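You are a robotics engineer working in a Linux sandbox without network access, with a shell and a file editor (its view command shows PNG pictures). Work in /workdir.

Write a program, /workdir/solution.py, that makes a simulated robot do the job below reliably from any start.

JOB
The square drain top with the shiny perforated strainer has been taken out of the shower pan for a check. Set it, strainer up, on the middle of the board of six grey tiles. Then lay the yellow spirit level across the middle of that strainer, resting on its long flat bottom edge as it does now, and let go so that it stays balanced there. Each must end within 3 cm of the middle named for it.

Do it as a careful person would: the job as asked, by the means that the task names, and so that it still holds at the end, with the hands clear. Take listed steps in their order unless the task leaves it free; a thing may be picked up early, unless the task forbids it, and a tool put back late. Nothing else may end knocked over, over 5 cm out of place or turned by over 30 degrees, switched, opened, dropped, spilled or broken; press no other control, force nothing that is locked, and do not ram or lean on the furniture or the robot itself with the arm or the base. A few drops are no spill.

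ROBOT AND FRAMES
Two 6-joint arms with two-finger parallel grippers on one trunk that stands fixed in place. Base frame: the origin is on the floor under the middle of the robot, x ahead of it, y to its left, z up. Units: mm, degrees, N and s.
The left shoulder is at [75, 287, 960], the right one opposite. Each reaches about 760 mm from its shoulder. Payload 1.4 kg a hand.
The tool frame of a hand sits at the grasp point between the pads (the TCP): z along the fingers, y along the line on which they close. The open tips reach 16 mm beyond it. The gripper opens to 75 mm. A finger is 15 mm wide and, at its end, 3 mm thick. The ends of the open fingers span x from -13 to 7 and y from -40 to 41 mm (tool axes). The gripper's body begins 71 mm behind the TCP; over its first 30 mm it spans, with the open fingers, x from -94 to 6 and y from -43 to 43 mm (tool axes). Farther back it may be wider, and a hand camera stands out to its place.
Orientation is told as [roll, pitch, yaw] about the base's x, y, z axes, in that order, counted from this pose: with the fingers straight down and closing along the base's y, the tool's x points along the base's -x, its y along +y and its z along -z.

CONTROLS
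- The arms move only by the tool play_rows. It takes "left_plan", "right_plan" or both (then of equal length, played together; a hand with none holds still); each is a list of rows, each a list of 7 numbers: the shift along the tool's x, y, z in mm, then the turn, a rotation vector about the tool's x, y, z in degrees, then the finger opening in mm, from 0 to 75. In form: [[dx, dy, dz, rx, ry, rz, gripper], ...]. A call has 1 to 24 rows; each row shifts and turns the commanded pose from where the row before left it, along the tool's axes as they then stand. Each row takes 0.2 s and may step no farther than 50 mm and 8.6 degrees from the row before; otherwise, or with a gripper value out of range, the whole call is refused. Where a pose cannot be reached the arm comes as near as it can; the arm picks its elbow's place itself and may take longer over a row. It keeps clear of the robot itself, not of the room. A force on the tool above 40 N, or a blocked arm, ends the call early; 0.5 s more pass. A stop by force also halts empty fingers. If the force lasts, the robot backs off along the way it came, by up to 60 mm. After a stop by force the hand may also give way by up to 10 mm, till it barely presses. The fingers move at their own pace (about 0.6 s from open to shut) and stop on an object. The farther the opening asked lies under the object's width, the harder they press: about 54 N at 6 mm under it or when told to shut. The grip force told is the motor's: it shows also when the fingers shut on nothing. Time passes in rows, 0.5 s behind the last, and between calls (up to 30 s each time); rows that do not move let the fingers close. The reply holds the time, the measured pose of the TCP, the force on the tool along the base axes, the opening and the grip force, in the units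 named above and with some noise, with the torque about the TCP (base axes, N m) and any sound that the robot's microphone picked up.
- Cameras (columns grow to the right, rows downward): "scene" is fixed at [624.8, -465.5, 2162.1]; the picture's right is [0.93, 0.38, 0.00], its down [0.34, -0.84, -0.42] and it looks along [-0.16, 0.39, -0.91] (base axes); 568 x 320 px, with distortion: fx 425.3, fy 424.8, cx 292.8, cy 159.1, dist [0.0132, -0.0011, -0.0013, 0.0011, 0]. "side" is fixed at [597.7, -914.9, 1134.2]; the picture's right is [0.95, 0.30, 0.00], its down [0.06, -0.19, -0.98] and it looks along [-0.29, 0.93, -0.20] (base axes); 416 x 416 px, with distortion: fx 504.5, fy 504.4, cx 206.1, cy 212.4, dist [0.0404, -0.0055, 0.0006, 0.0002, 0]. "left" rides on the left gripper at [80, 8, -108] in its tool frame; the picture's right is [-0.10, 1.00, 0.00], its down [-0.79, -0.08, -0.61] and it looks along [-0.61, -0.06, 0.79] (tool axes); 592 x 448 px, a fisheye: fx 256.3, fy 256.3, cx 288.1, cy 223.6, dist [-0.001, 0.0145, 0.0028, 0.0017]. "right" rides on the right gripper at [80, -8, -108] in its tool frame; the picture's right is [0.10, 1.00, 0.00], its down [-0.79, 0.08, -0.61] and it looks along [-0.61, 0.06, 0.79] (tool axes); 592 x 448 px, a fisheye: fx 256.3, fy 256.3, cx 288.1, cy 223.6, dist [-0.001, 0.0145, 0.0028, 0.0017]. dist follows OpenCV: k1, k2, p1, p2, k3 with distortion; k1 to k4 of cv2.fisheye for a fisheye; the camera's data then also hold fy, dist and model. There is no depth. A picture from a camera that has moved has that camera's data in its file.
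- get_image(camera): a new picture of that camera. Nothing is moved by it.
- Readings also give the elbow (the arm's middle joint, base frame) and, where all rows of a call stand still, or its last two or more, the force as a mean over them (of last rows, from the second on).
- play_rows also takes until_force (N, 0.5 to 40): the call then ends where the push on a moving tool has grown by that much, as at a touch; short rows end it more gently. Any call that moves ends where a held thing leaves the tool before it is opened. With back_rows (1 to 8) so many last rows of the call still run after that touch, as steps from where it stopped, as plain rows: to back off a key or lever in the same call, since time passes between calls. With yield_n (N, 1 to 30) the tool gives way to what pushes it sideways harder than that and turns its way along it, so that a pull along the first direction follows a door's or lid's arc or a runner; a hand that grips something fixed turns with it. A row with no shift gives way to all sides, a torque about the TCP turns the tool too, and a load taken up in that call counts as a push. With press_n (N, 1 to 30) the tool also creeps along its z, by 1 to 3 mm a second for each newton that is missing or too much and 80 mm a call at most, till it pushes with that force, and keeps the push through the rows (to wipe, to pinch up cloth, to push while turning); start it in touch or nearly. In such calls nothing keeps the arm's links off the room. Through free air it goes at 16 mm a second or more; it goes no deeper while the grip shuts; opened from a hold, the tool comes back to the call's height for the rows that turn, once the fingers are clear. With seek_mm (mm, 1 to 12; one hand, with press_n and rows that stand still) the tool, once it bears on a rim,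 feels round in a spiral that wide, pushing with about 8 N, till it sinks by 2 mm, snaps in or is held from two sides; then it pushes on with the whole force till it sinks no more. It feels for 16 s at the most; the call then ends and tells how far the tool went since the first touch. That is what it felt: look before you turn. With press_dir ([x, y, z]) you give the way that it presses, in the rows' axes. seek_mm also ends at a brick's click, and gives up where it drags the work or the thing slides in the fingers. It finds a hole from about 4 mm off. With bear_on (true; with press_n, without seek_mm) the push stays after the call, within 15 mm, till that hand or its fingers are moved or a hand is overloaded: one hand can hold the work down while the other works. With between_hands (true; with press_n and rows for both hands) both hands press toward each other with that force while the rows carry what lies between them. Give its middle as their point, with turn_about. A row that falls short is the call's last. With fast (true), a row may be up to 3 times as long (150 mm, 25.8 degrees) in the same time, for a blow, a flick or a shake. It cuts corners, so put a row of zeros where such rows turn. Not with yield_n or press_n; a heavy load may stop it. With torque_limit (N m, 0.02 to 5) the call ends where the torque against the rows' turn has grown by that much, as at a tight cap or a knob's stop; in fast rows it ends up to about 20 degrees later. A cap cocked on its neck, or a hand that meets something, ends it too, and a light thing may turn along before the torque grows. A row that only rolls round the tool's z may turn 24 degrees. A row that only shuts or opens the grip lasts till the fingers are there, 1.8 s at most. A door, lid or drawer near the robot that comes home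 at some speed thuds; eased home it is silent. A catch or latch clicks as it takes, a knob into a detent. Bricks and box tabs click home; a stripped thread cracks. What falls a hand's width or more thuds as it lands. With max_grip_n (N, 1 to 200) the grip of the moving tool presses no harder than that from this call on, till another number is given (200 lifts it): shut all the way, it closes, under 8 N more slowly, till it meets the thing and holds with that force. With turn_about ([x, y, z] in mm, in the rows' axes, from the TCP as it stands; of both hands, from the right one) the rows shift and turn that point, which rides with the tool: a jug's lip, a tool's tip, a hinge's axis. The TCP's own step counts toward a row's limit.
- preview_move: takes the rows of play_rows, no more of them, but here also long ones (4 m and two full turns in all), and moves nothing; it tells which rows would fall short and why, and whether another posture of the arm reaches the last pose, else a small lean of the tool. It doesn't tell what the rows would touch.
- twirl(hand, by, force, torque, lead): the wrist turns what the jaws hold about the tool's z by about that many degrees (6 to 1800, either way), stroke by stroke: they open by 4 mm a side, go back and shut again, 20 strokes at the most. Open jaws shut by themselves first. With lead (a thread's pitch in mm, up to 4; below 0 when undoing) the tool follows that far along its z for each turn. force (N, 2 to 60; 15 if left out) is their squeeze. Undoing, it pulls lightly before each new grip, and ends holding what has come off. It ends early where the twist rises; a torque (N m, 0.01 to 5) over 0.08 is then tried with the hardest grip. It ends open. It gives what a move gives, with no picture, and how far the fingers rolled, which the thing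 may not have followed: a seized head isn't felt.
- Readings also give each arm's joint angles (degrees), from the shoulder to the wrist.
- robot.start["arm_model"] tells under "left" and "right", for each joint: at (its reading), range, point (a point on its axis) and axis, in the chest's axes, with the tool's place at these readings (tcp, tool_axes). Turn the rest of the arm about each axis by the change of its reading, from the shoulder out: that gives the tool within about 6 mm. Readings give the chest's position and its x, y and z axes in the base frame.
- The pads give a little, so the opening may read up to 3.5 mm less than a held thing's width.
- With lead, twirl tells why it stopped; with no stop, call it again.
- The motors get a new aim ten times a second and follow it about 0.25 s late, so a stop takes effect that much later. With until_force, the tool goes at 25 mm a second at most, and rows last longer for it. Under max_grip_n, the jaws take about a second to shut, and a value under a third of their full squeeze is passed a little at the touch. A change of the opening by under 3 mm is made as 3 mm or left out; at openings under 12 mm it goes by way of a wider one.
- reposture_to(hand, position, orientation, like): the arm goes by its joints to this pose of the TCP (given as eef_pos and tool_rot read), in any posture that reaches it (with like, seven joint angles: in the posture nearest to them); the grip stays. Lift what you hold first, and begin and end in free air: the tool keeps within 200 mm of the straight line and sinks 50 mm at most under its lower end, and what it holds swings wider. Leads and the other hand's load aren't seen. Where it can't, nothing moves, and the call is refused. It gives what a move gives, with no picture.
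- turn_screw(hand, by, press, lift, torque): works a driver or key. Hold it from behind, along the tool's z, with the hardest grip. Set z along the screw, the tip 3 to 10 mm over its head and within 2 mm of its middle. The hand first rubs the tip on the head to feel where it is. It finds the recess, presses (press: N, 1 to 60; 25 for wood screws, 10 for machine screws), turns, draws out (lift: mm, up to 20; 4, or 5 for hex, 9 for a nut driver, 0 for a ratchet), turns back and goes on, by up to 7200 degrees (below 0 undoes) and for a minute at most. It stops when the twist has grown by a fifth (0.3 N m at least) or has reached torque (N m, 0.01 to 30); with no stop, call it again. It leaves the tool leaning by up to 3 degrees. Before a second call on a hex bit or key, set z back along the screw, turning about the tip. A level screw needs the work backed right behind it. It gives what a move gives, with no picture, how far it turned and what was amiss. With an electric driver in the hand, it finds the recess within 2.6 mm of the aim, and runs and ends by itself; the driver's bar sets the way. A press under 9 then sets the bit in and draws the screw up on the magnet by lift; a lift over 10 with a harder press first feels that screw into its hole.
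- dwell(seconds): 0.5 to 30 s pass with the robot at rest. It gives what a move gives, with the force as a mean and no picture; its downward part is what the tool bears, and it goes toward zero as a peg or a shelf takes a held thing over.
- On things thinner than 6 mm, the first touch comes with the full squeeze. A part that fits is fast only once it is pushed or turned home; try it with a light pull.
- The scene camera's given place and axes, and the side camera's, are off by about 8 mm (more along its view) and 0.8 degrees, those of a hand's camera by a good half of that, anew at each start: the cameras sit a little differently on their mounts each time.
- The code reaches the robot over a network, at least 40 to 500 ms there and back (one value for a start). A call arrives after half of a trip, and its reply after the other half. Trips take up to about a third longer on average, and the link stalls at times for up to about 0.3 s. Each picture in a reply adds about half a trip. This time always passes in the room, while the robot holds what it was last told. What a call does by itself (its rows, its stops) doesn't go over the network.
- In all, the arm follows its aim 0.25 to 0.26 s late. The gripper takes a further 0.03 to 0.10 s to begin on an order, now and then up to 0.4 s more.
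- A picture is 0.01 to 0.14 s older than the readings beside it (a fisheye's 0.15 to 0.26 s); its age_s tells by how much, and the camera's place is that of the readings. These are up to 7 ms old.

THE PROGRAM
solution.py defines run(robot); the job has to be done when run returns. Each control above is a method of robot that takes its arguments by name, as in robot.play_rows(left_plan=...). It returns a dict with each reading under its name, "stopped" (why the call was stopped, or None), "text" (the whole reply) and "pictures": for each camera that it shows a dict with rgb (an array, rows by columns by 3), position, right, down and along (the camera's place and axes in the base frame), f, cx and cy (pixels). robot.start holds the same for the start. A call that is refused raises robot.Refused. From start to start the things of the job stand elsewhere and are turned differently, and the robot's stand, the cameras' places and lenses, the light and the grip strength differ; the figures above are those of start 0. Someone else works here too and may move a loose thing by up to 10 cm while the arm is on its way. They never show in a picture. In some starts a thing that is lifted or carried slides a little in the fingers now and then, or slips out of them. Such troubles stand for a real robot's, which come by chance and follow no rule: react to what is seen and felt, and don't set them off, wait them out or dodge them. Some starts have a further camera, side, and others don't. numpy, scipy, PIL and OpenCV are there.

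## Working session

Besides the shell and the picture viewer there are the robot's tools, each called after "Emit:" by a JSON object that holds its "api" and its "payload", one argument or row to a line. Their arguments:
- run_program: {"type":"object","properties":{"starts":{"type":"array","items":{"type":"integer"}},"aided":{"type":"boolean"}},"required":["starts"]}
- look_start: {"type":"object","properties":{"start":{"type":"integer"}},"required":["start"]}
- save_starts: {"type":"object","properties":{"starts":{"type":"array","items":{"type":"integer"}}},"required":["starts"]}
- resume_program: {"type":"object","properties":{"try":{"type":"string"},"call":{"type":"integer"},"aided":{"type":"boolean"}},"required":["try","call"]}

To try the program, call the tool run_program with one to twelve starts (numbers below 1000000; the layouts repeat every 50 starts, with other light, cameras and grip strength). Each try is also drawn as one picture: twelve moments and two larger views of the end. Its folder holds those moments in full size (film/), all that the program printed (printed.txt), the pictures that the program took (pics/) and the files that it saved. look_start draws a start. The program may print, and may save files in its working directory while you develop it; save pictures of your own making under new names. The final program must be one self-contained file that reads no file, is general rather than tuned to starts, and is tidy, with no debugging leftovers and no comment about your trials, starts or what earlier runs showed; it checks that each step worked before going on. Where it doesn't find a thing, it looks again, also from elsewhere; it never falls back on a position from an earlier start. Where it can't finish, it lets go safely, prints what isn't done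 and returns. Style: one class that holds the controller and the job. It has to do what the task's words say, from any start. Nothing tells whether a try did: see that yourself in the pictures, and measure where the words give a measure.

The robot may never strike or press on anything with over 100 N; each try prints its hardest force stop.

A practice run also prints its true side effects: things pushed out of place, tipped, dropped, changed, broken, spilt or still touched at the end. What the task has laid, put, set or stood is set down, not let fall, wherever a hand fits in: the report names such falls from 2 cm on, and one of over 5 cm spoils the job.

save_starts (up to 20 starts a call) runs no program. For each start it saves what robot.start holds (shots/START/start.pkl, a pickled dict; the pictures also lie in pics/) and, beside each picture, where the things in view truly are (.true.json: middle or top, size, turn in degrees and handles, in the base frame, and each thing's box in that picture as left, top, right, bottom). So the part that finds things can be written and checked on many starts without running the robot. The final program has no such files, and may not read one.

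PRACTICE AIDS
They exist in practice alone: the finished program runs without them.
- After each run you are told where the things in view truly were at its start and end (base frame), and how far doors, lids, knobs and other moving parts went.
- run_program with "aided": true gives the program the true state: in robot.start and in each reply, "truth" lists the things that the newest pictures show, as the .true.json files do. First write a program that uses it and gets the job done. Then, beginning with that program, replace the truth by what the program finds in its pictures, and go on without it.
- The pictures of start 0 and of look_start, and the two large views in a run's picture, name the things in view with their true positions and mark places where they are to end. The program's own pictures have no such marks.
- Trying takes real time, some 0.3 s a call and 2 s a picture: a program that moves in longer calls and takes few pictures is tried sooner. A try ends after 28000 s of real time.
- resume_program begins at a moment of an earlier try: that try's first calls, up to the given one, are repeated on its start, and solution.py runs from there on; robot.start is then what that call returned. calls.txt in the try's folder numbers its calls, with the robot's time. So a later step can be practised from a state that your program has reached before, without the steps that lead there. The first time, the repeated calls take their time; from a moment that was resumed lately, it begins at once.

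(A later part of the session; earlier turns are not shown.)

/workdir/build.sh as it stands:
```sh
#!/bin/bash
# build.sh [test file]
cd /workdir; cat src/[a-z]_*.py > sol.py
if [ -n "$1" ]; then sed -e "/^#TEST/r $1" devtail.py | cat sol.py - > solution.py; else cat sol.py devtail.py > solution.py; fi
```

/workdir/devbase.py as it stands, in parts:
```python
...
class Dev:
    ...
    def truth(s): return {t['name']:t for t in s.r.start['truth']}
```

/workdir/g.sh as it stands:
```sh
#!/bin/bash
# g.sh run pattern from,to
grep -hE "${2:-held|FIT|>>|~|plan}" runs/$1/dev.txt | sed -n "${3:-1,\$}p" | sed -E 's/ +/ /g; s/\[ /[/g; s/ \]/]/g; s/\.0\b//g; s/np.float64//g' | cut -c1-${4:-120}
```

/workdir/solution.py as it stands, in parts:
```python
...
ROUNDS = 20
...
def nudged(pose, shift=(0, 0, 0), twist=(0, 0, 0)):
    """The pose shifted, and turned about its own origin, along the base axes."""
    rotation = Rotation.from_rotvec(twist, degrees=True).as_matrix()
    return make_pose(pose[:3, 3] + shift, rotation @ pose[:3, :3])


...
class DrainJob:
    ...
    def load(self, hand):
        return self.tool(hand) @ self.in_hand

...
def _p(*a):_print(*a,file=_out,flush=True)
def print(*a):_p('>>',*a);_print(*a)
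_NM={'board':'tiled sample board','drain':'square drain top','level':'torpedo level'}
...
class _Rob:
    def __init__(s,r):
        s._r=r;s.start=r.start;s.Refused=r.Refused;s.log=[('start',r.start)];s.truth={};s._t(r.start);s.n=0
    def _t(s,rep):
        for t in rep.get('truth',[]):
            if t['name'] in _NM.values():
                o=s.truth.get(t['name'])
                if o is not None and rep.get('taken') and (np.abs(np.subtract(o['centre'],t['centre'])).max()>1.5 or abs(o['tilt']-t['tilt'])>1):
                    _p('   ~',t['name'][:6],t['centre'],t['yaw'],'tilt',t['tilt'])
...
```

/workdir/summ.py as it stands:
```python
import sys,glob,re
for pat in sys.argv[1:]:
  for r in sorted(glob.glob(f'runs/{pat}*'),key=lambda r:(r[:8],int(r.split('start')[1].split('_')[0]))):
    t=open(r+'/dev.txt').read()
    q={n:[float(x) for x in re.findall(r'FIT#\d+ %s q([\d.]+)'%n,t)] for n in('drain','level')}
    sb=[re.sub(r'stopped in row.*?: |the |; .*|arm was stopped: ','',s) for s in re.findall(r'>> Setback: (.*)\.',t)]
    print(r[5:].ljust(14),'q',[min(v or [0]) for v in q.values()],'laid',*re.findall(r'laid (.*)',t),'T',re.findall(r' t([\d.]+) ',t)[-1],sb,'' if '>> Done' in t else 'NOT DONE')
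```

Emit:
{"api": "run_program", "payload": {
  "starts": [62,63,64,66,67,69,70,71,74,75,100,101],
  "aided": true
}}

```text
start 62: the program ran to its end; ended at 198 s after 94 calls; force stops 0; side effects: none; picture: runs/015_start62/film.png
truly, at the start (base frame, mm): square drain top middle [530.0, -220.0, 829.0], turned -90.0 degrees; tiled sample board middle [484.0, 88.0, 812.0], turned 76.0 degrees; torpedo level middle [421.0, 302.0, 821.0], turned 0.0 degrees; cement board middle [480.0, -705.0, 806.0], turned -90.0 degrees; chrome strainer middle [530.0, -220.0, 856.0], turned -90.0 degrees
truly, at the end (base frame, mm): square drain top middle [485.0, 90.0, 852.0], turned -54.0 degrees; tiled sample board middle [484.0, 88.0, 812.0], turned 76.0 degrees; torpedo level middle [488.0, 87.0, 903.0], turned -21.0 degrees; cement board middle [480.0, -705.0, 806.0], turned -90.0 degrees; direction switch middle [436.0, -855.0, 827.0], slid to 0.0 (shut 0.0, open 14.0)
truly, parts that move: direction switch slides from 0 (shut) to 14 (open) mm: 0 at the start, 0 to 0 on the way, 0 at the end; gauge power button slides from 0 (shut) to 2 (open) mm: -0 at the start, -0 to -0 on the way, -0 at the end
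Done: the drain top stands on the board, with the level across its strainer.

start 63: the program ran to its end; ended at 170 s after 96 calls; force stops 0; side effects: none; picture: runs/015_start63/film.png
truly, at the start (base frame, mm): square drain top middle [530.0, -220.0, 829.0], turned -90.0 degrees; tiled sample board middle [448.0, 40.0, 812.0], turned 151.0 degrees; torpedo level middle [446.0, 289.0, 821.0], turned 0.0 degrees; cement board middle [480.0, -705.0, 806.0], turned -90.0 degrees; chrome strainer middle [530.0, -220.0, 856.0], turned -90.0 degrees
truly, at the end (base frame, mm): square drain top middle [452.0, 40.0, 852.0], turned -54.0 degrees; tiled sample board middle [448.0, 40.0, 812.0], turned 151.0 degrees; torpedo level middle [454.0, 41.0, 903.0], turned -33.0 degrees; cement board middle [480.0, -705.0, 806.0], turned -90.0 degrees; direction switch middle [436.0, -855.0, 827.0], slid to 0.0 (shut 0.0, open 14.0)
truly, parts that move: direction switch slides from 0 (shut) to 14 (open) mm: 0 at the start, 0 to 0 on the way, 0 at the end; gauge power button slides from 0 (shut) to 2 (open) mm: -0 at the start, -0 to -0 on the way, -0 at the end
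Done: the drain top stands on the board, with the level across its strainer.

start 64: the program ran to its end; ended at 172 s after 97 calls; force stops 0; side effects: none; picture: runs/015_start64/film.png
truly, at the start (base frame, mm): square drain top middle [530.0, -220.0, 829.0], turned -90.0 degrees; tiled sample board middle [448.0, 117.0, 812.0], turned -90.0 degrees; torpedo level middle [452.0, 409.0, 821.0], turned 0.0 degrees; chrome strainer middle [530.0, -220.0, 856.0], turned -90.0 degrees; cement board middle [480.0, -705.0, 806.0], turned -90.0 degrees
truly, at the end (base frame, mm): square drain top middle [449.0, 121.0, 852.0], turned -50.0 degrees; tiled sample board middle [448.0, 117.0, 812.0], turned -90.0 degrees; torpedo level middle [449.0, 120.0, 903.0], turned -28.0 degrees; cement board middle [480.0, -705.0, 806.0], turned -90.0 degrees; direction switch middle [436.0, -855.0, 827.0], slid to 0.0 (shut 0.0, open 14.0)
truly, parts that move: direction switch slides from 0 (shut) to 14 (open) mm: 0 at the start, 0 to 0 on the way, 0 at the end; gauge power button slides from 0 (shut) to 2 (open) mm: -0 at the start, -0 to -0 on the way, -0 at the end
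Done: the drain top stands on the board, with the level across its strainer.

start 66: the program ran to its end; ended at 168 s after 94 calls; force stops 0; side effects: none; picture: runs/015_start66/film.png
truly, at the start (base frame, mm): square drain top middle [530.0, -170.0, 829.0], turned -90.0 degrees; tiled sample board middle [448.0, 122.0, 812.0], turned 2.0 degrees; torpedo level middle [434.0, 410.0, 821.0], turned 0.0 degrees; cement board middle [480.0, -655.0, 806.0], turned -90.0 degrees; chrome strainer middle [530.0, -170.0, 856.0], turned -90.0 degrees; direction switch middle [436.0, -805.0, 827.0], slid to 0.0 (shut 0.0, open 14.0)
truly, at the end (base frame, mm): square drain top middle [448.0, 126.0, 852.0], turned -59.0 degrees; tiled sample board middle [448.0, 122.0, 812.0], turned 2.0 degrees; torpedo level middle [447.0, 125.0, 903.0], turned -24.0 degrees; cement board middle [480.0, -655.0, 806.0], turned -90.0 degrees; direction switch middle [436.0, -805.0, 827.0], slid to 0.0 (shut 0.0, open 14.0); cordless driver middle [420.0, -886.0, 826.0], turned 6.0 degrees; clutch ring middle [487.0, -829.0, 827.0], turned to 0.0 degrees (shut 0.0, open 180.0)
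truly, parts that move: direction switch slides from 0 (shut) to 14 (open) mm: 0 at the start, 0 to 0 on the way, 0 at the end; clutch ring turns from 0 (shut) to 180 (open) degrees: 0 at the start, 0 to 0 on the way, 0 at the end; driver trigger slides from 0 (shut) to 8 (open) mm: -0 at the start, -0 to -0 on the way, -0 at the end; driver chuck turns from 0 (shut) to 360 (open) degrees: 0 at the start, 0 to 0 on the way, 0 at the end; gauge power button slides from 0 (shut) to 2 (open) mm: -0 at the start, -0 to -0 on the way, -0 at the end
Done: the drain top stands on the board, with the level across its strainer.

start 67: the program ran to its end; ended at 160 s after 90 calls; force stops 0; side effects: none; picture: runs/015_start67/film.png
truly, at the start (base frame, mm): square drain top middle [580.0, -220.0, 829.0], turned -90.0 degrees; tiled sample board middle [482.0, 116.0, 812.0], turned 12.0 degrees; torpedo level middle [458.0, 402.0, 821.0], turned 0.0 degrees; cement board middle [530.0, -705.0, 806.0], turned -90.0 degrees; chrome strainer middle [580.0, -220.0, 856.0], turned -90.0 degrees
truly, at the end (base frame, mm): square drain top middle [491.0, 117.0, 852.0], turned -53.0 degrees; tiled sample board middle [482.0, 116.0, 812.0], turned 12.0 degrees; torpedo level middle [492.0, 119.0, 903.0], turned -24.0 degrees; cement board middle [530.0, -705.0, 806.0], turned -90.0 degrees
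truly, parts that move: gauge power button slides from 0 (shut) to 2 (open) mm: -0 at the start, -0 to -0 on the way, -0 at the end
Done: the drain top stands on the board, with the level across its strainer.

start 69: the program ran to its end; ended at 170 s after 100 calls; force stops 0; side effects: none; picture: runs/015_start69/film.png
truly, at the start (base frame, mm): square drain top middle [580.0, -220.0, 829.0], turned -90.0 degrees; tiled sample board middle [477.0, 70.0, 812.0], turned 104.0 degrees; torpedo level middle [517.0, 327.0, 821.0], turned 0.0 degrees; cement board middle [530.0, -705.0, 806.0], turned -90.0 degrees; chrome strainer middle [580.0, -220.0, 856.0], turned -90.0 degrees
truly, at the end (base frame, mm): square drain top middle [480.0, 71.0, 852.0], turned -66.0 degrees; tiled sample board middle [477.0, 70.0, 812.0], turned 104.0 degrees; torpedo level middle [480.0, 66.0, 903.0], turned -23.0 degrees; cement board middle [530.0, -705.0, 806.0], turned -90.0 degrees
truly, parts that move: gauge power button slides from 0 (shut) to 2 (open) mm: -0 at the start, -0 to -0 on the way, -0 at the end
Done: the drain top stands on the board, with the level across its strainer.

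start 70: the program ran to its end; ended at 158 s after 93 calls; force stops 0; side effects: none; picture: runs/015_start70/film.png
truly, at the start (base frame, mm): square drain top middle [530.0, -270.0, 829.0], turned -90.0 degrees; tiled sample board middle [401.0, -4.0, 812.0], turned -100.0 degrees; torpedo level middle [495.0, 267.0, 821.0], turned 0.0 degrees; chrome strainer middle [530.0, -270.0, 856.0], turned -90.0 degrees; cement board middle [480.0, -755.0, 806.0], turned -90.0 degrees
truly, at the end (base frame, mm): square drain top middle [411.0, 0.0, 852.0], turned -51.0 degrees; tiled sample board middle [401.0, -4.0, 812.0], turned -100.0 degrees; torpedo level middle [410.0, 1.0, 903.0], turned -43.0 degrees; cement board middle [480.0, -755.0, 806.0], turned -90.0 degrees
truly, parts that move: gauge power button slides from 0 (shut) to 2 (open) mm: -0 at the start, -0 to -0 on the way, -0 at the end
Done: the drain top stands on the board, with the level across its strainer.

start 71: the program ran to its end; ended at 186 s after 93 calls; force stops 0; side effects: none; picture: runs/015_start71/film.png
truly, at the start (base frame, mm): square drain top middle [480.0, -170.0, 829.0], turned -90.0 degrees; tiled sample board middle [357.0, 133.0, 812.0], turned 81.0 degrees; torpedo level middle [378.0, 440.0, 821.0], turned 0.0 degrees; cement board middle [430.0, -655.0, 806.0], turned -90.0 degrees; chrome strainer middle [480.0, -170.0, 856.0], turned -90.0 degrees; height block middle [625.0, -325.0, 806.0], turned -12.0 degrees; direction switch middle [386.0, -805.0, 827.0], slid to 0.0 (shut 0.0, open 14.0)
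truly, at the end (base frame, mm): square drain top middle [362.0, 138.0, 852.0], turned -48.0 degrees; tiled sample board middle [357.0, 133.0, 812.0], turned 81.0 degrees; torpedo level middle [360.0, 137.0, 903.0], turned -28.0 degrees; cement board middle [430.0, -655.0, 806.0], turned -90.0 degrees; direction switch middle [386.0, -805.0, 827.0], slid to 0.0 (shut 0.0, open 14.0); cordless driver middle [370.0, -886.0, 826.0], turned 6.0 degrees; clutch ring middle [437.0, -829.0, 827.0], turned to 0.0 degrees (shut 0.0, open 180.0); driver chuck middle [470.0, -826.0, 827.0], turned to 0.0 degrees (shut 0.0, open 360.0)
truly, parts that move: direction switch slides from 0 (shut) to 14 (open) mm: 0 at the start, 0 to 0 on the way, 0 at the end; clutch ring turns from 0 (shut) to 180 (open) degrees: 0 at the start, 0 to 0 on the way, 0 at the end; driver trigger slides from 0 (shut) to 8 (open) mm: -0 at the start, -0 to -0 on the way, -0 at the end; driver chuck turns from 0 (shut) to 360 (open) degrees: 0 at the start, 0 to 0 on the way, 0 at the end; gauge power button slides from 0 (shut) to 2 (open) mm: -0 at the start, -0 to -0 on the way, -0 at the end
Done: the drain top stands on the board, with the level across its strainer.

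start 74: the program ran to its end; ended at 241 s after 138 calls; force stops 0; side effects: none; picture: runs/015_start74/film.png
truly, at the start (base frame, mm): square drain top middle [480.0, -170.0, 829.0], turned -90.0 degrees; tiled sample board middle [420.0, 115.0, 812.0], turned 98.0 degrees; torpedo level middle [334.0, 404.0, 821.0], turned 0.0 degrees; cement board middle [430.0, -655.0, 806.0], turned -90.0 degrees; chrome strainer middle [480.0, -170.0, 856.0], turned -90.0 degrees; front right screw middle [310.0, -725.0, 798.0], turned -90.0 degrees; height block middle [625.0, -325.0, 806.0], turned -12.0 degrees; direction switch middle [386.0, -805.0, 827.0], slid to 0.0 (shut 0.0, open 14.0)
truly, at the end (base frame, mm): square drain top middle [420.0, 116.0, 852.0], turned -53.0 degrees; tiled sample board middle [420.0, 115.0, 812.0], turned 98.0 degrees; torpedo level middle [420.0, 120.0, 903.0], turned -31.0 degrees; cement board middle [430.0, -655.0, 806.0], turned -90.0 degrees; direction switch middle [386.0, -805.0, 827.0], slid to 0.0 (shut 0.0, open 14.0); cordless driver middle [370.0, -886.0, 826.0], turned 6.0 degrees; clutch ring middle [437.0, -829.0, 827.0], turned to 0.0 degrees (shut 0.0, open 180.0); driver chuck middle [470.0, -826.0, 827.0], turned to 0.0 degrees (shut 0.0, open 360.0)
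truly, parts that move: direction switch slides from 0 (shut) to 14 (open) mm: 0 at the start, 0 to 0 on the way, 0 at the end; clutch ring turns from 0 (shut) to 180 (open) degrees: 0 at the start, 0 to 0 on the way, 0 at the end; driver trigger slides from 0 (shut) to 8 (open) mm: -0 at the start, -0 to -0 on the way, -0 at the end; driver chuck turns from 0 (shut) to 360 (open) degrees: 0 at the start, 0 to 0 on the way, 0 at the end; gauge power button slides from 0 (shut) to 2 (open) mm: -0 at the start, -0 to -0 on the way, -0 at the end
Setback: the level has slid in the fingers.
Setback: the left arm was stopped: stopped in row 3 (left hand): the held thing left the tool; the commanded pose is now the measured one.
Done: the drain top stands on the board, with the level across its strainer.

start 75: the program ran to its end; ended at 165 s after 94 calls; force stops 0; side effects: none; picture: runs/015_start75/film.png
truly, at the start (base frame, mm): square drain top middle [530.0, -220.0, 829.0], turned -90.0 degrees; tiled sample board middle [386.0, 46.0, 812.0], turned 88.0 degrees; torpedo level middle [449.0, 235.0, 821.0], turned 0.0 degrees; cement board middle [480.0, -705.0, 806.0], turned -90.0 degrees; chrome strainer middle [530.0, -220.0, 856.0], turned -90.0 degrees
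truly, at the end (base frame, mm): square drain top middle [384.0, 47.0, 852.0], turned -54.0 degrees; tiled sample board middle [386.0, 46.0, 812.0], turned 88.0 degrees; torpedo level middle [388.0, 48.0, 903.0], turned -38.0 degrees; cement board middle [480.0, -705.0, 806.0], turned -90.0 degrees; direction switch middle [436.0, -855.0, 827.0], slid to 0.0 (shut 0.0, open 14.0)
truly, parts that move: direction switch slides from 0 (shut) to 14 (open) mm: 0 at the start, 0 to 0 on the way, 0 at the end
Done: the drain top stands on the board, with the level across its strainer.

start 100: the program ran to its end; ended at 163 s after 91 calls; force stops 0; side effects: none; picture: runs/015_start100/film.png
truly, at the start (base frame, mm): square drain top middle [530.0, -220.0, 829.0], turned -90.0 degrees; tiled sample board middle [481.0, 65.0, 812.0], turned 85.0 degrees; torpedo level middle [496.0, 420.0, 821.0], turned 0.0 degrees; cement board middle [480.0, -705.0, 806.0], turned -90.0 degrees; chrome strainer middle [530.0, -220.0, 856.0], turned -90.0 degrees
truly, at the end (base frame, mm): square drain top middle [478.0, 66.0, 852.0], turned -59.0 degrees; tiled sample board middle [481.0, 65.0, 812.0], turned 85.0 degrees; torpedo level middle [474.0, 67.0, 903.0], turned -30.0 degrees; cement board middle [480.0, -705.0, 806.0], turned -90.0 degrees
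truly, parts that move: direction switch slides from 0 (shut) to 14 (open) mm: 0 at the start, 0 to 0 on the way, 0 at the end; gauge power button slides from 0 (shut) to 2 (open) mm: -0 at the start, -0 to -0 on the way, -0 at the end
Done: the drain top stands on the board, with the level across its strainer.

start 101: the program ran to its end; ended at 163 s after 95 calls; force stops 0; side effects: none; picture: runs/015_start101/film.png
truly, at the start (base frame, mm): square drain top middle [580.0, -170.0, 829.0], turned -90.0 degrees; tiled sample board middle [500.0, 139.0, 812.0], turned 69.0 degrees; torpedo level middle [542.0, 463.0, 821.0], turned 0.0 degrees; cement board middle [530.0, -655.0, 806.0], turned -90.0 degrees; chrome strainer middle [580.0, -170.0, 856.0], turned -90.0 degrees
truly, at the end (base frame, mm): square drain top middle [494.0, 143.0, 852.0], turned -64.0 degrees; tiled sample board middle [500.0, 139.0, 812.0], turned 69.0 degrees; torpedo level middle [492.0, 144.0, 903.0], turned -19.0 degrees; cement board middle [530.0, -655.0, 806.0], turned -90.0 degrees; direction switch middle [486.0, -805.0, 827.0], slid to 0.0 (shut 0.0, open 14.0); cordless driver middle [470.0, -886.0, 826.0], turned 6.0 degrees
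truly, parts that move: direction switch slides from 0 (shut) to 14 (open) mm: 0 at the start, 0 to 0 on the way, 0 at the end; clutch ring turns from 0 (shut) to 180 (open) degrees: 0 at the start, 0 to 0 on the way, 0 at the end; gauge power button slides from 0 (shut) to 2 (open) mm: -0 at the start, -0 to -0 on the way, -0 at the end
Done: the drain top stands on the board, with the level across its strainer.
```

```bash
cd /workdir && python summ.py 015 && cat > tmp/test1.py <<'E'
import re as _re
_S=int(_re.findall(r'start(\d+)',_os.getcwd()+' start0')[0])
_p('CWD',_os.getcwd(),_S)
_ft=find_things
class _Test(_Dev):
    k=0
    def survey(s):
        b,d,l=super().survey();s.k+=1;m=_S%50
        if s.k==1:
            if m==2:d=nudged(d,(60,70,0))
            if m==3:d=nudged(d,(-30,25,0),(0,0,20))
            if m==4:b=nudged(b,(-60,-70,0))
        if s.k==2:
            if m==5:l=nudged(l,(0,80,0))
            if m==6:l=nudged(l,(-90,0,0))
            if m==7:b=nudged(b,(50,-50,0));d=nudged(d,(50,-50,0))
            if m==8:l=nudged(l,(-40,40,0),(0,0,25))
        if s.k==3 and m==11:b=nudged(b,(40,0,0))
        return b,d,l
    def overview(s,cam):
        v=super().overview(cam)
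        if _S%50==9 and cam=='scene' or _S%50==12 and cam!='right':v['clear'][:]=0
        return v
    def carry_level(s,*a):
        r=super().carry_level(*a)
        if _S%50==10:raise RuntimeError('test')
        return r
    def move_level(s,*a):
        r=super().move_level(*a)
        return 99 if _S%50 in(11,13) and s.k==2 else r
if _S%50 in(10,12):ROUNDS=3
_Job=_Test
E
./build.sh tmp/test1.py; tail -12 solution.py; head -3 runs/015_start62/calls.txt; ls runs/015_start62
```

```text
015_start62    q [0.38, 0.45] laid 6.8 T 197.3 [] 
015_start63    q [0.4, 0.44] laid 2.4 T 169.3 [] 
015_start64    q [0.41, 0.44] laid 1.6 T 171.8 [] 
015_start66    q [0.42, 0.46] laid 2.9 T 167.5 [] 
015_start67    q [0.4, 0.47] laid 3.9 T 160.1 [] 
015_start69    q [0.39, 0.52] laid 6.8 T 169.7 [] 
015_start70    q [0.38, 0.46] laid 6.2 T 157.6 [] 
015_start71    q [0.43, 0.47] laid 1.9 T 185.3 [] 
015_start74    q [0.37, 0.19] laid 3.5 T 240.9 ['level has slid in fingers', 'left held thing left tool'] 
015_start75    q [0.42, 0.46] laid 4.7 T 165.0 [] 
015_start100   q [0.39, 0.46] laid 1.7 T 162.4 [] 
015_start101   q [0.36, 0.45] laid 1.7 T 162.6 [] 
        return r
    def move_level(s,*a):
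        r=super().move_level(*a)
        return 99 if _S%50 in(11,13) and s.k==2 else r
if _S%50 in(10,12):ROUNDS=3
_Job=_Test
def run(robot):
    r=_R[0]=_Rob(robot)
    try: _Job(r).run()
    except Exception: print(_tb.format_exc())
    finally:
        _pk.dump(r.log,open('log.pkl','wb'))
1 5.7 s play_rows
2 6.9 s play_rows
3 10.0 s play_rows
calls.txt
dev.txt
film
film.png
log.pkl
pics
printed.txt
solution.py
```

View /workdir/runs/015_start74/film.png

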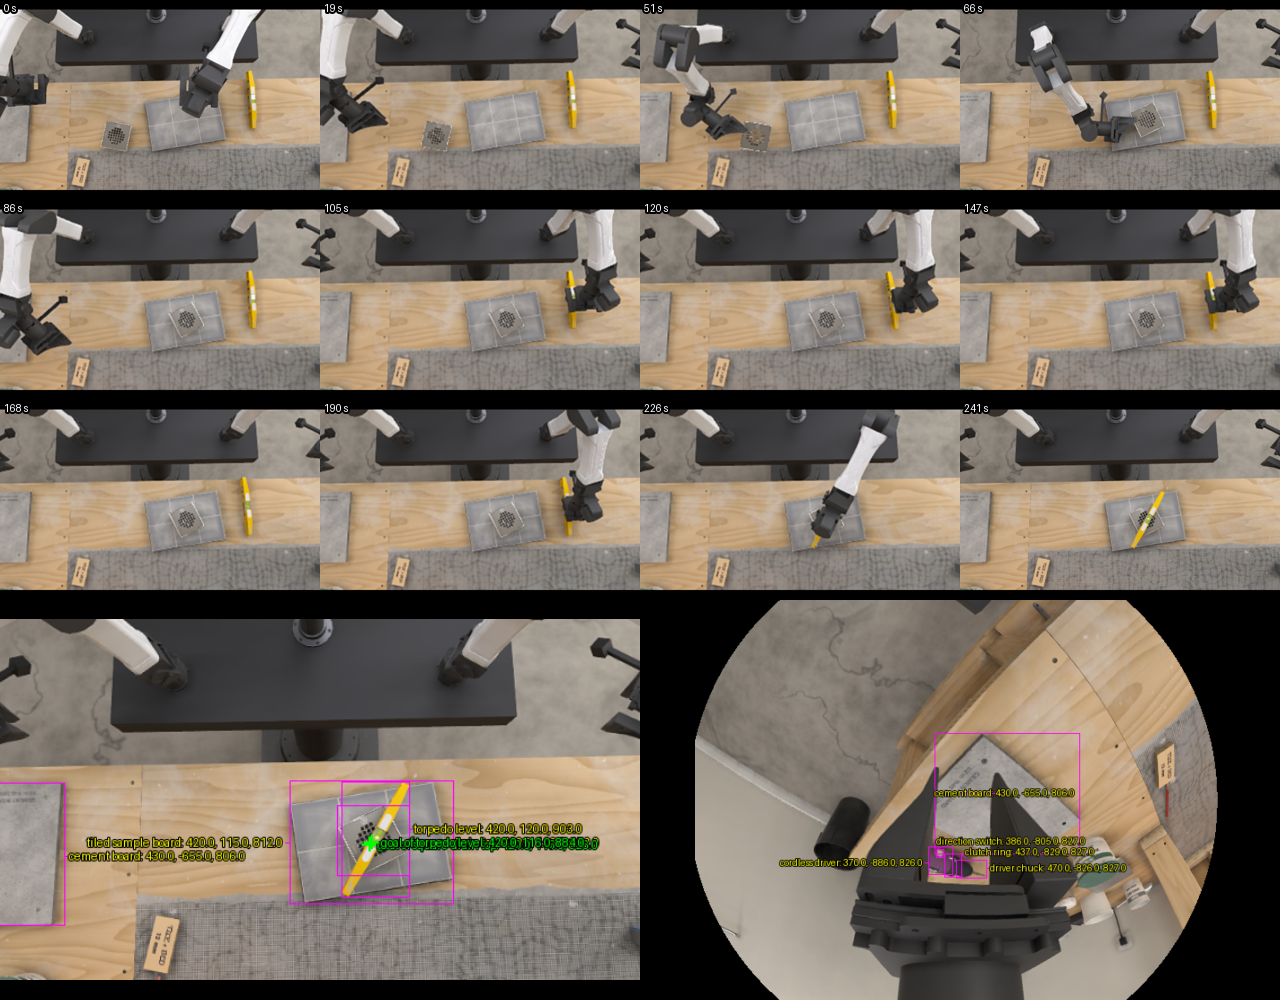

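```bash
cd /workdir && python - <<'E'
import json,glob
M={}
for s in range(30):
    for f in glob.glob(f'shots/{s}/pics/*scene*.true.json'):
        d=json.load(open(f)); d=d if isinstance(d,list) else d.get('things',d)
        for t in d:
            if t['name']=='tiled sample board':M[s]=[round(x) for x in t['centre'][:2]]
open('tmp/layouts.py','w').write(f'_LAY={M}\n')
print(len(M))
t=open('tmp/test1.py').read().split('\n',3)[3]
t=t.replace("if _S%50 in(10,12):ROUNDS=3\n","")
t=t.replace("    k=0\n","""    k=0
    def __init__(s,r):
        global _S,ROUNDS
        c=r.truth[_NM['board']]['centre'][:2];_S=min(_LAY,key=lambda k:np.abs(np.subtract(_LAY[k],c)).sum());_p('LAYOUT',_S)
        if _S in(10,12):ROUNDS=3
        super().__init__(r)
""")
open('tmp/test1.py','w').write(f'_LAY={M}\n'+t)
E
./build.sh tmp/test1.py; python -c "import ast;ast.parse(open('solution.py').read())"
```

```text
30
```

Emit:
{"api": "run_program", "payload": {
  "starts": [102,103,104,105,106,107,108,109,110,111,112,113],
  "aided": true
}}

```text
start 102: the program ran to its end; ended at 425 s after 195 calls; force stops 0; side effects: none; picture: runs/016_start102/film.png
truly, at the start (base frame, mm): square drain top middle [580.0, -220.0, 829.0], turned -90.0 degrees; tiled sample board middle [477.0, 112.0, 812.0], turned -164.0 degrees; torpedo level middle [544.0, 347.0, 821.0], turned 0.0 degrees; cement board middle [530.0, -705.0, 806.0], turned -90.0 degrees; chrome strainer middle [580.0, -220.0, 856.0], turned -90.0 degrees
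truly, at the end (base frame, mm): square drain top middle [480.0, 119.0, 852.0], turned -70.0 degrees; tiled sample board middle [477.0, 112.0, 812.0], turned -164.0 degrees; torpedo level middle [480.0, 117.0, 903.0], turned -20.0 degrees; cement board middle [530.0, -705.0, 806.0], turned -90.0 degrees
truly, parts that move: direction switch slides from 0 (shut) to 14 (open) mm: 0 at the start, 0 to 0 on the way, 0 at the end; clutch ring turns from 0 (shut) to 180 (open) degrees: 0 at the start, 0 to 0 on the way, 0 at the end; driver chuck turns from 0 (shut) to 360 (open) degrees: 0 at the start, 0 to 0 on the way, 0 at the end; gauge power button slides from 0 (shut) to 2 (open) mm: -0 at the start, -0 to -0 on the way, -0 at the end
Setback: the drain is not where it was.
Setback: the drain is not where it was.
Done: the drain top stands on the board, with the level across its strainer.

start 103: the program ran to its end; ended at 178 s after 97 calls; force stops 0; side effects: none; picture: runs/016_start103/film.png
truly, at the start (base frame, mm): square drain top middle [580.0, -220.0, 829.0], turned -90.0 degrees; tiled sample board middle [485.0, 12.0, 812.0], turned 177.0 degrees; torpedo level middle [456.0, 303.0, 821.0], turned 0.0 degrees; cement board middle [530.0, -705.0, 806.0], turned -90.0 degrees; chrome strainer middle [580.0, -220.0, 856.0], turned -90.0 degrees
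truly, at the end (base frame, mm): square drain top middle [488.0, 15.0, 852.0], turned -71.0 degrees; tiled sample board middle [485.0, 12.0, 812.0], turned 177.0 degrees; torpedo level middle [486.0, 17.0, 903.0], turned -34.0 degrees; cement board middle [530.0, -705.0, 806.0], turned -90.0 degrees
truly, parts that move: gauge power button slides from 0 (shut) to 2 (open) mm: -0 at the start, -0 to -0 on the way, -0 at the end
Done: the drain top stands on the board, with the level across its strainer.

start 104: the program ran to its end; ended at 183 s after 94 calls; force stops 0; side effects: none; picture: runs/016_start104/film.png
truly, at the start (base frame, mm): square drain top middle [530.0, -170.0, 829.0], turned -90.0 degrees; tiled sample board middle [455.0, 103.0, 812.0], turned 176.0 degrees; torpedo level middle [386.0, 297.0, 821.0], turned 0.0 degrees; cement board middle [480.0, -655.0, 806.0], turned -90.0 degrees; chrome strainer middle [530.0, -170.0, 856.0], turned -90.0 degrees; direction switch middle [436.0, -805.0, 827.0], slid to 0.0 (shut 0.0, open 14.0)
truly, at the end (base frame, mm): square drain top middle [457.0, 106.0, 852.0], turned -64.0 degrees; tiled sample board middle [455.0, 103.0, 812.0], turned 176.0 degrees; torpedo level middle [457.0, 106.0, 903.0], turned -27.0 degrees; cement board middle [480.0, -655.0, 806.0], turned -90.0 degrees; direction switch middle [436.0, -805.0, 827.0], slid to 0.0 (shut 0.0, open 14.0); cordless driver middle [420.0, -886.0, 826.0], turned 6.0 degrees; clutch ring middle [487.0, -829.0, 827.0], turned to 0.0 degrees (shut 0.0, open 180.0)
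truly, parts that move: direction switch slides from 0 (shut) to 14 (open) mm: 0 at the start, 0 to 0 on the way, 0 at the end; clutch ring turns from 0 (shut) to 180 (open) degrees: 0 at the start, 0 to 0 on the way, 0 at the end; driver trigger slides from 0 (shut) to 8 (open) mm: -0 at the start, -0 to -0 on the way, -0 at the end; driver chuck turns from 0 (shut) to 360 (open) degrees: 0 at the start, 0 to 0 on the way, 0 at the end
Done: the drain top stands on the board, with the level across its strainer.

start 105: the program ran to its end; ended at 193 s after 102 calls; force stops 0; side effects: none; picture: runs/016_start105/film.png
truly, at the start (base frame, mm): square drain top middle [480.0, -170.0, 829.0], turned -90.0 degrees; tiled sample board middle [397.0, 182.0, 812.0], turned -98.0 degrees; torpedo level middle [392.0, 477.0, 821.0], turned 0.0 degrees; front left screw middle [310.0, -585.0, 798.0], turned -90.0 degrees; cement board middle [430.0, -655.0, 806.0], turned -90.0 degrees; chrome strainer middle [480.0, -170.0, 856.0], turned -90.0 degrees; front right screw middle [310.0, -725.0, 798.0], turned -90.0 degrees; height block middle [625.0, -325.0, 806.0], turned -12.0 degrees; direction switch middle [386.0, -805.0, 827.0], slid to 0.0 (shut 0.0, open 14.0)
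truly, at the end (base frame, mm): square drain top middle [396.0, 185.0, 852.0], turned -48.0 degrees; tiled sample board middle [397.0, 182.0, 812.0], turned -98.0 degrees; torpedo level middle [396.0, 183.0, 903.0], turned -15.0 degrees; cement board middle [430.0, -655.0, 806.0], turned -90.0 degrees; direction switch middle [386.0, -805.0, 827.0], slid to 0.0 (shut 0.0, open 14.0); cordless driver middle [370.0, -886.0, 826.0], turned 6.0 degrees; clutch ring middle [437.0, -829.0, 827.0], turned to 0.0 degrees (shut 0.0, open 180.0); driver chuck middle [470.0, -826.0, 827.0], turned to 0.0 degrees (shut 0.0, open 360.0); chrome strainer middle [396.0, 185.0, 880.0], turned -48.0 degrees
truly, parts that move: direction switch slides from 0 (shut) to 14 (open) mm: 0 at the start, 0 to 0 on the way, 0 at the end; clutch ring turns from 0 (shut) to 180 (open) degrees: 0 at the start, 0 to 0 on the way, 0 at the end; driver trigger slides from 0 (shut) to 8 (open) mm: -0 at the start, -0 to -0 on the way, -0 at the end; driver chuck turns from 0 (shut) to 360 (open) degrees: 0 at the start, 0 to 0 on the way, 0 at the end; gauge power button slides from 0 (shut) to 2 (open) mm: -0 at the start, -0 to -0 on the way, -0 at the end
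Setback: the level is not where it was.
Done: the drain top stands on the board, with the level across its strainer.

start 106: the program ran to its end; ended at 263 s after 152 calls; force stops 0; side effects: none; picture: runs/016_start106/film.png
truly, at the start (base frame, mm): square drain top middle [530.0, -270.0, 829.0], turned -90.0 degrees; tiled sample board middle [433.0, 27.0, 812.0], turned -124.0 degrees; torpedo level middle [427.0, 370.0, 821.0], turned 0.0 degrees; chrome strainer middle [530.0, -270.0, 856.0], turned -90.0 degrees; cement board middle [480.0, -755.0, 806.0], turned -90.0 degrees
truly, at the end (base frame, mm): square drain top middle [437.0, 33.0, 852.0], turned -53.0 degrees; tiled sample board middle [433.0, 27.0, 812.0], turned -124.0 degrees; torpedo level middle [441.0, 31.0, 903.0], turned -37.0 degrees; cement board middle [480.0, -755.0, 806.0], turned -90.0 degrees
truly, parts that move: gauge power button slides from 0 (shut) to 2 (open) mm: -0 at the start, -0 to -0 on the way, -0 at the end; drain collar turns from -2 (shut) to 2 (open) degrees: -0.9 at the start, -0.9 to -0.9 on the way, -0.9 at the end
Setback: the left hand does not get to its place.
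Done: the drain top stands on the board, with the level across its strainer.

start 107: the program ran to its end; ended at 179 s after 94 calls; force stops 0; side effects: none; picture: runs/016_start107/film.png
truly, at the start (base frame, mm): square drain top middle [580.0, -220.0, 829.0], turned -90.0 degrees; tiled sample board middle [505.0, 63.0, 812.0], turned -11.0 degrees; torpedo level middle [457.0, 289.0, 821.0], turned 0.0 degrees; cement board middle [530.0, -705.0, 806.0], turned -90.0 degrees; chrome strainer middle [580.0, -220.0, 856.0], turned -90.0 degrees
truly, at the end (base frame, mm): square drain top middle [513.0, 60.0, 852.0], turned -64.0 degrees; tiled sample board middle [505.0, 63.0, 812.0], turned -11.0 degrees; torpedo level middle [509.0, 56.0, 903.0], turned -27.0 degrees; cement board middle [530.0, -705.0, 806.0], turned -90.0 degrees
truly, parts that move: direction switch slides from 0 (shut) to 14 (open) mm: 0 at the start, 0 to 0 on the way, 0 at the end; gauge power button slides from 0 (shut) to 2 (open) mm: -0 at the start, -0 to -0 on the way, -0 at the end
Setback: the left hand cannot reach where the level is or is to go.
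Done: the drain top stands on the board, with the level across its strainer.

start 108: the program ran to its end; ended at 208 s after 100 calls; force stops 0; side effects: none; picture: runs/016_start108/film.png
truly, at the start (base frame, mm): square drain top middle [580.0, -220.0, 829.0], turned -90.0 degrees; tiled sample board middle [491.0, 78.0, 812.0], turned 169.0 degrees; torpedo level middle [503.0, 380.0, 821.0], turned 0.0 degrees; cement board middle [530.0, -705.0, 806.0], turned -90.0 degrees; chrome strainer middle [580.0, -220.0, 856.0], turned -90.0 degrees
truly, at the end (base frame, mm): square drain top middle [496.0, 77.0, 852.0], turned -59.0 degrees; tiled sample board middle [491.0, 78.0, 812.0], turned 169.0 degrees; torpedo level middle [494.0, 76.0, 903.0], turned -30.0 degrees; cement board middle [530.0, -705.0, 806.0], turned -90.0 degrees
truly, parts that move: gauge power button slides from 0 (shut) to 2 (open) mm: -0 at the start, -0 to -0 on the way, -0 at the end
Setback: the level is not where it was.
Done: the drain top stands on the board, with the level across its strainer.

start 109: the program ran to its end; ended at 582 s after 142 calls; force stops 0; side effects: none; picture: runs/016_start109/film.png
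truly, at the start (base frame, mm): square drain top middle [580.0, -220.0, 829.0], turned -90.0 degrees; tiled sample board middle [497.0, 59.0, 812.0], turned 180.0 degrees; torpedo level middle [482.0, 346.0, 821.0], turned 0.0 degrees; cement board middle [530.0, -705.0, 806.0], turned -90.0 degrees; chrome strainer middle [580.0, -220.0, 856.0], turned -90.0 degrees
truly, at the end (base frame, mm): square drain top middle [580.0, -220.0, 829.0], turned -90.0 degrees; tiled sample board middle [497.0, 59.0, 812.0], turned 180.0 degrees; torpedo level middle [482.0, 346.0, 821.0], turned 0.0 degrees; cement board middle [530.0, -705.0, 806.0], turned -90.0 degrees
Setback: the drain cannot be seen.
Setback: the drain cannot be seen.
Setback: the drain cannot be seen.
Setback: the drain cannot be seen.
Setback: the drain cannot be seen.
Setback: the drain cannot be seen.
Setback: the drain cannot be seen.
Setback: the drain cannot be seen.
Setback: the drain cannot be seen.
Setback: the drain cannot be seen.
Setback: the drain cannot be seen.
Setback: the drain cannot be seen.
Setback: the drain cannot be seen.
Setback: the drain cannot be seen.
Setback: the drain cannot be seen.
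Setback: the drain cannot be seen.
Setback: the drain cannot be seen.
Setback: the drain cannot be seen.
Setback: the drain cannot be seen.
Setback: the drain cannot be seen.
Not done: the drain top is not set on the middle of the board, and the level is not laid across the middle of the strainer.

start 110: the program ran to its end; ended at 190 s after 98 calls; force stops 0; side effects: none; picture: runs/016_start110/film.png
truly, at the start (base frame, mm): square drain top middle [530.0, -220.0, 829.0], turned -90.0 degrees; tiled sample board middle [448.0, -18.0, 812.0], turned 179.0 degrees; torpedo level middle [416.0, 230.0, 821.0], turned 0.0 degrees; cement board middle [480.0, -705.0, 806.0], turned -90.0 degrees; chrome strainer middle [530.0, -220.0, 856.0], turned -90.0 degrees
truly, at the end (base frame, mm): square drain top middle [448.0, -17.0, 852.0], turned -61.0 degrees; tiled sample board middle [448.0, -18.0, 812.0], turned 179.0 degrees; torpedo level middle [419.0, 227.0, 822.0], turned -1.0 degrees; cement board middle [480.0, -705.0, 806.0], turned -90.0 degrees; direction switch middle [436.0, -855.0, 827.0], slid to 0.0 (shut 0.0, open 14.0)
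truly, parts that move: direction switch slides from 0 (shut) to 14 (open) mm: 0 at the start, 0 to 0 on the way, 0 at the end
Setback: the level has slid in the fingers.
Setback: the level has slid in the fingers.
Not done: the level is not laid across the middle of the strainer.

start 111: the program ran to its end; ended at 251 s after 125 calls; force stops 0; side effects: none; picture: runs/016_start111/film.png
truly, at the start (base frame, mm): square drain top middle [530.0, -220.0, 829.0], turned -90.0 degrees; tiled sample board middle [426.0, 98.0, 812.0], turned 155.0 degrees; torpedo level middle [443.0, 359.0, 821.0], turned 0.0 degrees; chrome strainer middle [530.0, -220.0, 856.0], turned -90.0 degrees; cement board middle [480.0, -705.0, 806.0], turned -90.0 degrees
truly, at the end (base frame, mm): square drain top middle [437.0, 100.0, 852.0], turned -54.0 degrees; tiled sample board middle [426.0, 98.0, 812.0], turned 155.0 degrees; torpedo level middle [437.0, 99.0, 903.0], turned -30.0 degrees; cement board middle [480.0, -705.0, 806.0], turned -90.0 degrees
truly, parts that move: direction switch slides from 0 (shut) to 14 (open) mm: 0 at the start, 0 to 0 on the way, 0 at the end; gauge power button slides from 0 (shut) to 2 (open) mm: -0 at the start, -0 to -0 on the way, -0 at the end
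Setback: the level has slid in the fingers.
Setback: the drain is not where it was.
Done: the drain top stands on the board, with the level across its strainer.

start 112: the program ran to its end; ended at 197 s after 72 calls; force stops 0; side effects: none; picture: runs/016_start112/film.png
truly, at the start (base frame, mm): square drain top middle [530.0, -220.0, 829.0], turned -90.0 degrees; tiled sample board middle [484.0, 88.0, 812.0], turned 76.0 degrees; torpedo level middle [421.0, 302.0, 821.0], turned 0.0 degrees; cement board middle [480.0, -705.0, 806.0], turned -90.0 degrees; chrome strainer middle [530.0, -220.0, 856.0], turned -90.0 degrees
truly, at the end (base frame, mm): square drain top middle [479.0, 88.0, 852.0], turned -58.0 degrees; tiled sample board middle [484.0, 88.0, 812.0], turned 76.0 degrees; torpedo level middle [421.0, 302.0, 821.0], turned 0.0 degrees; cement board middle [480.0, -705.0, 806.0], turned -90.0 degrees; direction switch middle [436.0, -855.0, 827.0], slid to 0.0 (shut 0.0, open 14.0)
truly, parts that move: direction switch slides from 0 (shut) to 14 (open) mm: 0 at the start, 0 to 0 on the way, 0 at the end
Setback: the board and the drain cannot be seen.
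Setback: the board and the drain cannot be seen.
Not done: the drain top is not set on the middle of the board, and the level is not laid across the middle of the strainer.

start 113: the program ran to its end; ended at 242 s after 130 calls; force stops 0; side effects: none; picture: runs/016_start113/film.png
truly, at the start (base frame, mm): square drain top middle [530.0, -220.0, 829.0], turned -90.0 degrees; tiled sample board middle [448.0, 40.0, 812.0], turned 151.0 degrees; torpedo level middle [446.0, 289.0, 821.0], turned 0.0 degrees; cement board middle [480.0, -705.0, 806.0], turned -90.0 degrees; chrome strainer middle [530.0, -220.0, 856.0], turned -90.0 degrees
truly, at the end (base frame, mm): square drain top middle [452.0, 45.0, 852.0], turned -59.0 degrees; tiled sample board middle [448.0, 40.0, 812.0], turned 151.0 degrees; torpedo level middle [451.0, 46.0, 903.0], turned -31.0 degrees; cement board middle [480.0, -705.0, 806.0], turned -90.0 degrees
truly, parts that move: direction switch slides from 0 (shut) to 14 (open) mm: 0 at the start, 0 to 0 on the way, 0 at the end; gauge power button slides from 0 (shut) to 2 (open) mm: -0 at the start, -0 to -0 on the way, -0 at the end
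Done: the drain top stands on the board, with the level across its strainer.
```

```bash
cd /workdir && python summ.py 016 | cut -c1-150; echo; ./g.sh 016_start102 'SURVEY|FIT|>>|~|plan' 1,40 130; echo; ./g.sh 016_start109 'SEARCH' 1,14 130
```

```text
016_start102   q [0.16, 0.46] laid 3.1 T 424.6 ['drain is not where it was', 'drain is not where it was'] 
016_start103   q [0.38, 0.5] laid 0.9 T 177.8 [] 
016_start104   q [0.43, 0.5] laid 1.8 T 182.4 [] 
016_start105   q [0.4, 0.06] laid 4.3 T 192.6 ['level is not where it was'] 
016_start106   q [0.43, 0.5] laid 5.6 T 262.3 ['left hand does not get to its place'] 
016_start107   q [0.4, 0.46] laid 6.8 T 178.8 ['left hand cannot reach where level is or is to go'] 
016_start108   q [0.39, 0.13] laid 3.7 T 207.4 ['level is not where it was'] 
016_start109   q [0, 0] laid across the middle of the strainer. T 582.0 ['drain cannot be seen', 'drain cannot be seen', 'drain cannot be seen', 'drai
016_start110   q [0.35, 0.16] laid across the middle of the strainer. T 190.3 ['level has slid in fingers', 'level has slid in fingers'] NOT DONE
016_start111   q [0.27, 0.5] laid 2.8 T 251.1 ['level has slid in fingers', 'drain is not where it was'] 
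016_start112   q [0.42, 0] laid across the middle of the strainer. T 196.5 ['board and drain cannot be seen', 'board and drain cannot be seen'] NOT DO
016_start113   q [0.38, 0.48] laid 4.5 2.8 T 241.9 [] 

SURVEY board [479. 115. 800.] 16 e[2. 3.] drain [582.5 -223.8 800.] 80 e[2.5 -3.8] level [545.9 350.4 800.] 0 e[1.9 3.4]
 plan (80, 5)
 plan (40, 5)
 FIT#6 drain q0.16 [630. -202.1 789.3] yaw 80 up [1.5 -3.] d [-12.4 -48.3 -10.7] e [50.8 16.4 -10.8]
>> Setback: the drain is not where it was.
SURVEY board [479. 115. 800.] 16 e[2. 3.] drain [582.5 -223.8 800.] 80 e[2.5 -3.8] level [541.9 350.4 800.] 0 e[-2.1 3.4]
 plan (80, 5)
 plan (45, 5)
 FIT#12 drain q0.40 [585.7 -216.2 789.1] yaw 79 up [1.5 0.] d [3.2 7.6 -10.9] e [6.4 3.8 -10.9]
 FIT#16 drain q0.39 [584.4 -221.1 795.7] yaw 78 up [1.7 1.1] d [-1.2 -4.9 6.6] e [5.3 -0.5 -4.3]
 FIT#19 drain q0.52 [586.1 -217.3 795.5] yaw 77 up [-0.1 1.] d [1.6 3.7 -0.1] e [6. 3.2 -4.5]
 FIT#21 drain q0.52 [586.6 -216.4 796.3] yaw 77 up [0.2 0.9] d [0.5 0.9 0.7] e [6.7 4. -3.8]
 FIT#24 drain q0.46 [585.7 -215.9 797.2] yaw 76 up [0.4 0.9] d [-0.9 0.5 0.9] e [5.9 4.5 -2.8]
 ~ square [578, -220, 871] -90 tilt 4
 FIT#29 drain q0.47 [582.5 -218.4 840.2] yaw 77 up [3.8 3.3] d [-2.6 -3. -2.5] e [6.4 3.3 -1.9]
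 ~ square [580, -220, 876] -90 tilt 4
 FIT#31 drain q0.46 [585. -217.2 845.6] yaw 77 up [3.3 3.6] d [0.1 -0.1 -0.2] e [6.7 4.6 -1.5]
 ~ square [480, 117, 872] -55 tilt 4
 FIT#41 drain q0.46 [483.8 122.3 844.7] yaw 113 up [0.4 4.] d [0.2 -0. 0.1] e [4. 7.4 1.6]
 ~ square [442, 122, 873] -55 tilt 4
 FIT#45 drain q0.47 [445.9 127.3 846.4] yaw 113 up [0.2 3.7] d [0.1 -0. 0.2] e [4. 7.2 2.4]
 ~ square [445, 123, 852] -54 tilt 0
SURVEY board [479. 115. 800.] 16 e[2. 3.] drain [445.8 126.2 823.5] 24 e[0.8 3.2] level [541.9 350.4 800.] 0 e[-2.1 3.4]
 plan (80, 5)
 plan (75, 5)
 FIT#62 drain q0.38 [450.1 127.3 818.9] yaw 24 up [-0.1 0.5] d [4.3 1.1 -4.6] e [5. 4.6 -4.1]
 FIT#65 drain q0.33 [453.2 128.7 821.5] yaw 23 up [-0. -0.] d [3.1 1.3 2.6] e [8.2 5.7 -1.5]
>> Setback: the drain is not where it was.
SURVEY board [479. 115. 800.] 16 e[2. 3.] drain [445.8 126.2 823.5] 24 e[0.8 3.2] level [541.9 350.4 800.] 0 e[-2.1 3.4]
 plan (70, 5)
 plan (80, 5)
 FIT#73 drain q0.40 [450.1 133. 817.2] yaw 25 up [1.1 -0.1] d [4.3 6.8 -6.3] e [5.7 9.9 -5.8]
 FIT#76 drain q0.35 [453.3 129.9 821.6] yaw 23 up [-0.4 0.2] d [3.2 -3.1 4.4] e [8.1 7. -1.4]
 FIT#79 drain q0.47 [449.1 130.1 822.5] yaw 23 up [-0.1 0.3] d [-4.2 0.2 0.9] e [4. 7.3 -0.5]
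 FIT#81 drain q0.46 [448.8 130.4 823.3] yaw 23 up [-0. 0.1] d [-0.3 0.3 0.8] e [3.8 7.5 0.3]
 FIT#83 drain q0.41 [448.3 131.2 823.9] yaw 23 up [-0. 0.] d [-0.6 0.8 0.6] e [3.3 8.2 0.9]
 ~ square [443, 121, 866] -55 tilt 5
 FIT#88 drain q0.44 [444.9 125.7 838.9] yaw 24 up [2.1 4.3] d [-1.1 -4.3 -3.3] e [3. 6.9 1.8]
 ~ square [445, 125, 873] -54 tilt 4
 FIT#90 drain q0.47 [448.3 131. 846.3] yaw 23 up [1.2 3.8] d [0. 0.2 -0.] e [3.9 7.9 2.2]

 SEARCH#3 level r540 m0.00 [182. -440. 830.] 0
 SEARCH#3 drain r540 m0.00 [180. -440. 810.] 0
 SEARCH#3 board r540 m0.00 [182. -440. 800.] 0
 SEARCH#6 level r540 m0.89 [326. 324. 830.] 6
 SEARCH#6 drain r540 m0.47 [202. 28. 810.] 12
 SEARCH#6 board r540 m0.62 [524. 40. 800.] 174
 SEARCH#6 level r24 m0.89 [353. 336.3 800.] 6
 SEARCH#9 level r540 m0.72 [430. 268. 830.] 3
 SEARCH#9 drain r540 m0.50 [312. 370. 810.] 68
 SEARCH#9 board r540 m0.73 [509. 58. 800.] 2
 SEARCH#10 level r540 m0.00 [182. -440. 830.] 0
 SEARCH#10 drain r540 m0.00 [180. -440. 810.] 0
 SEARCH#10 board r540 m0.00 [182. -440. 800.] 0
 SEARCH#13 level r540 m0.90 [326. 324. 830.] 6
```

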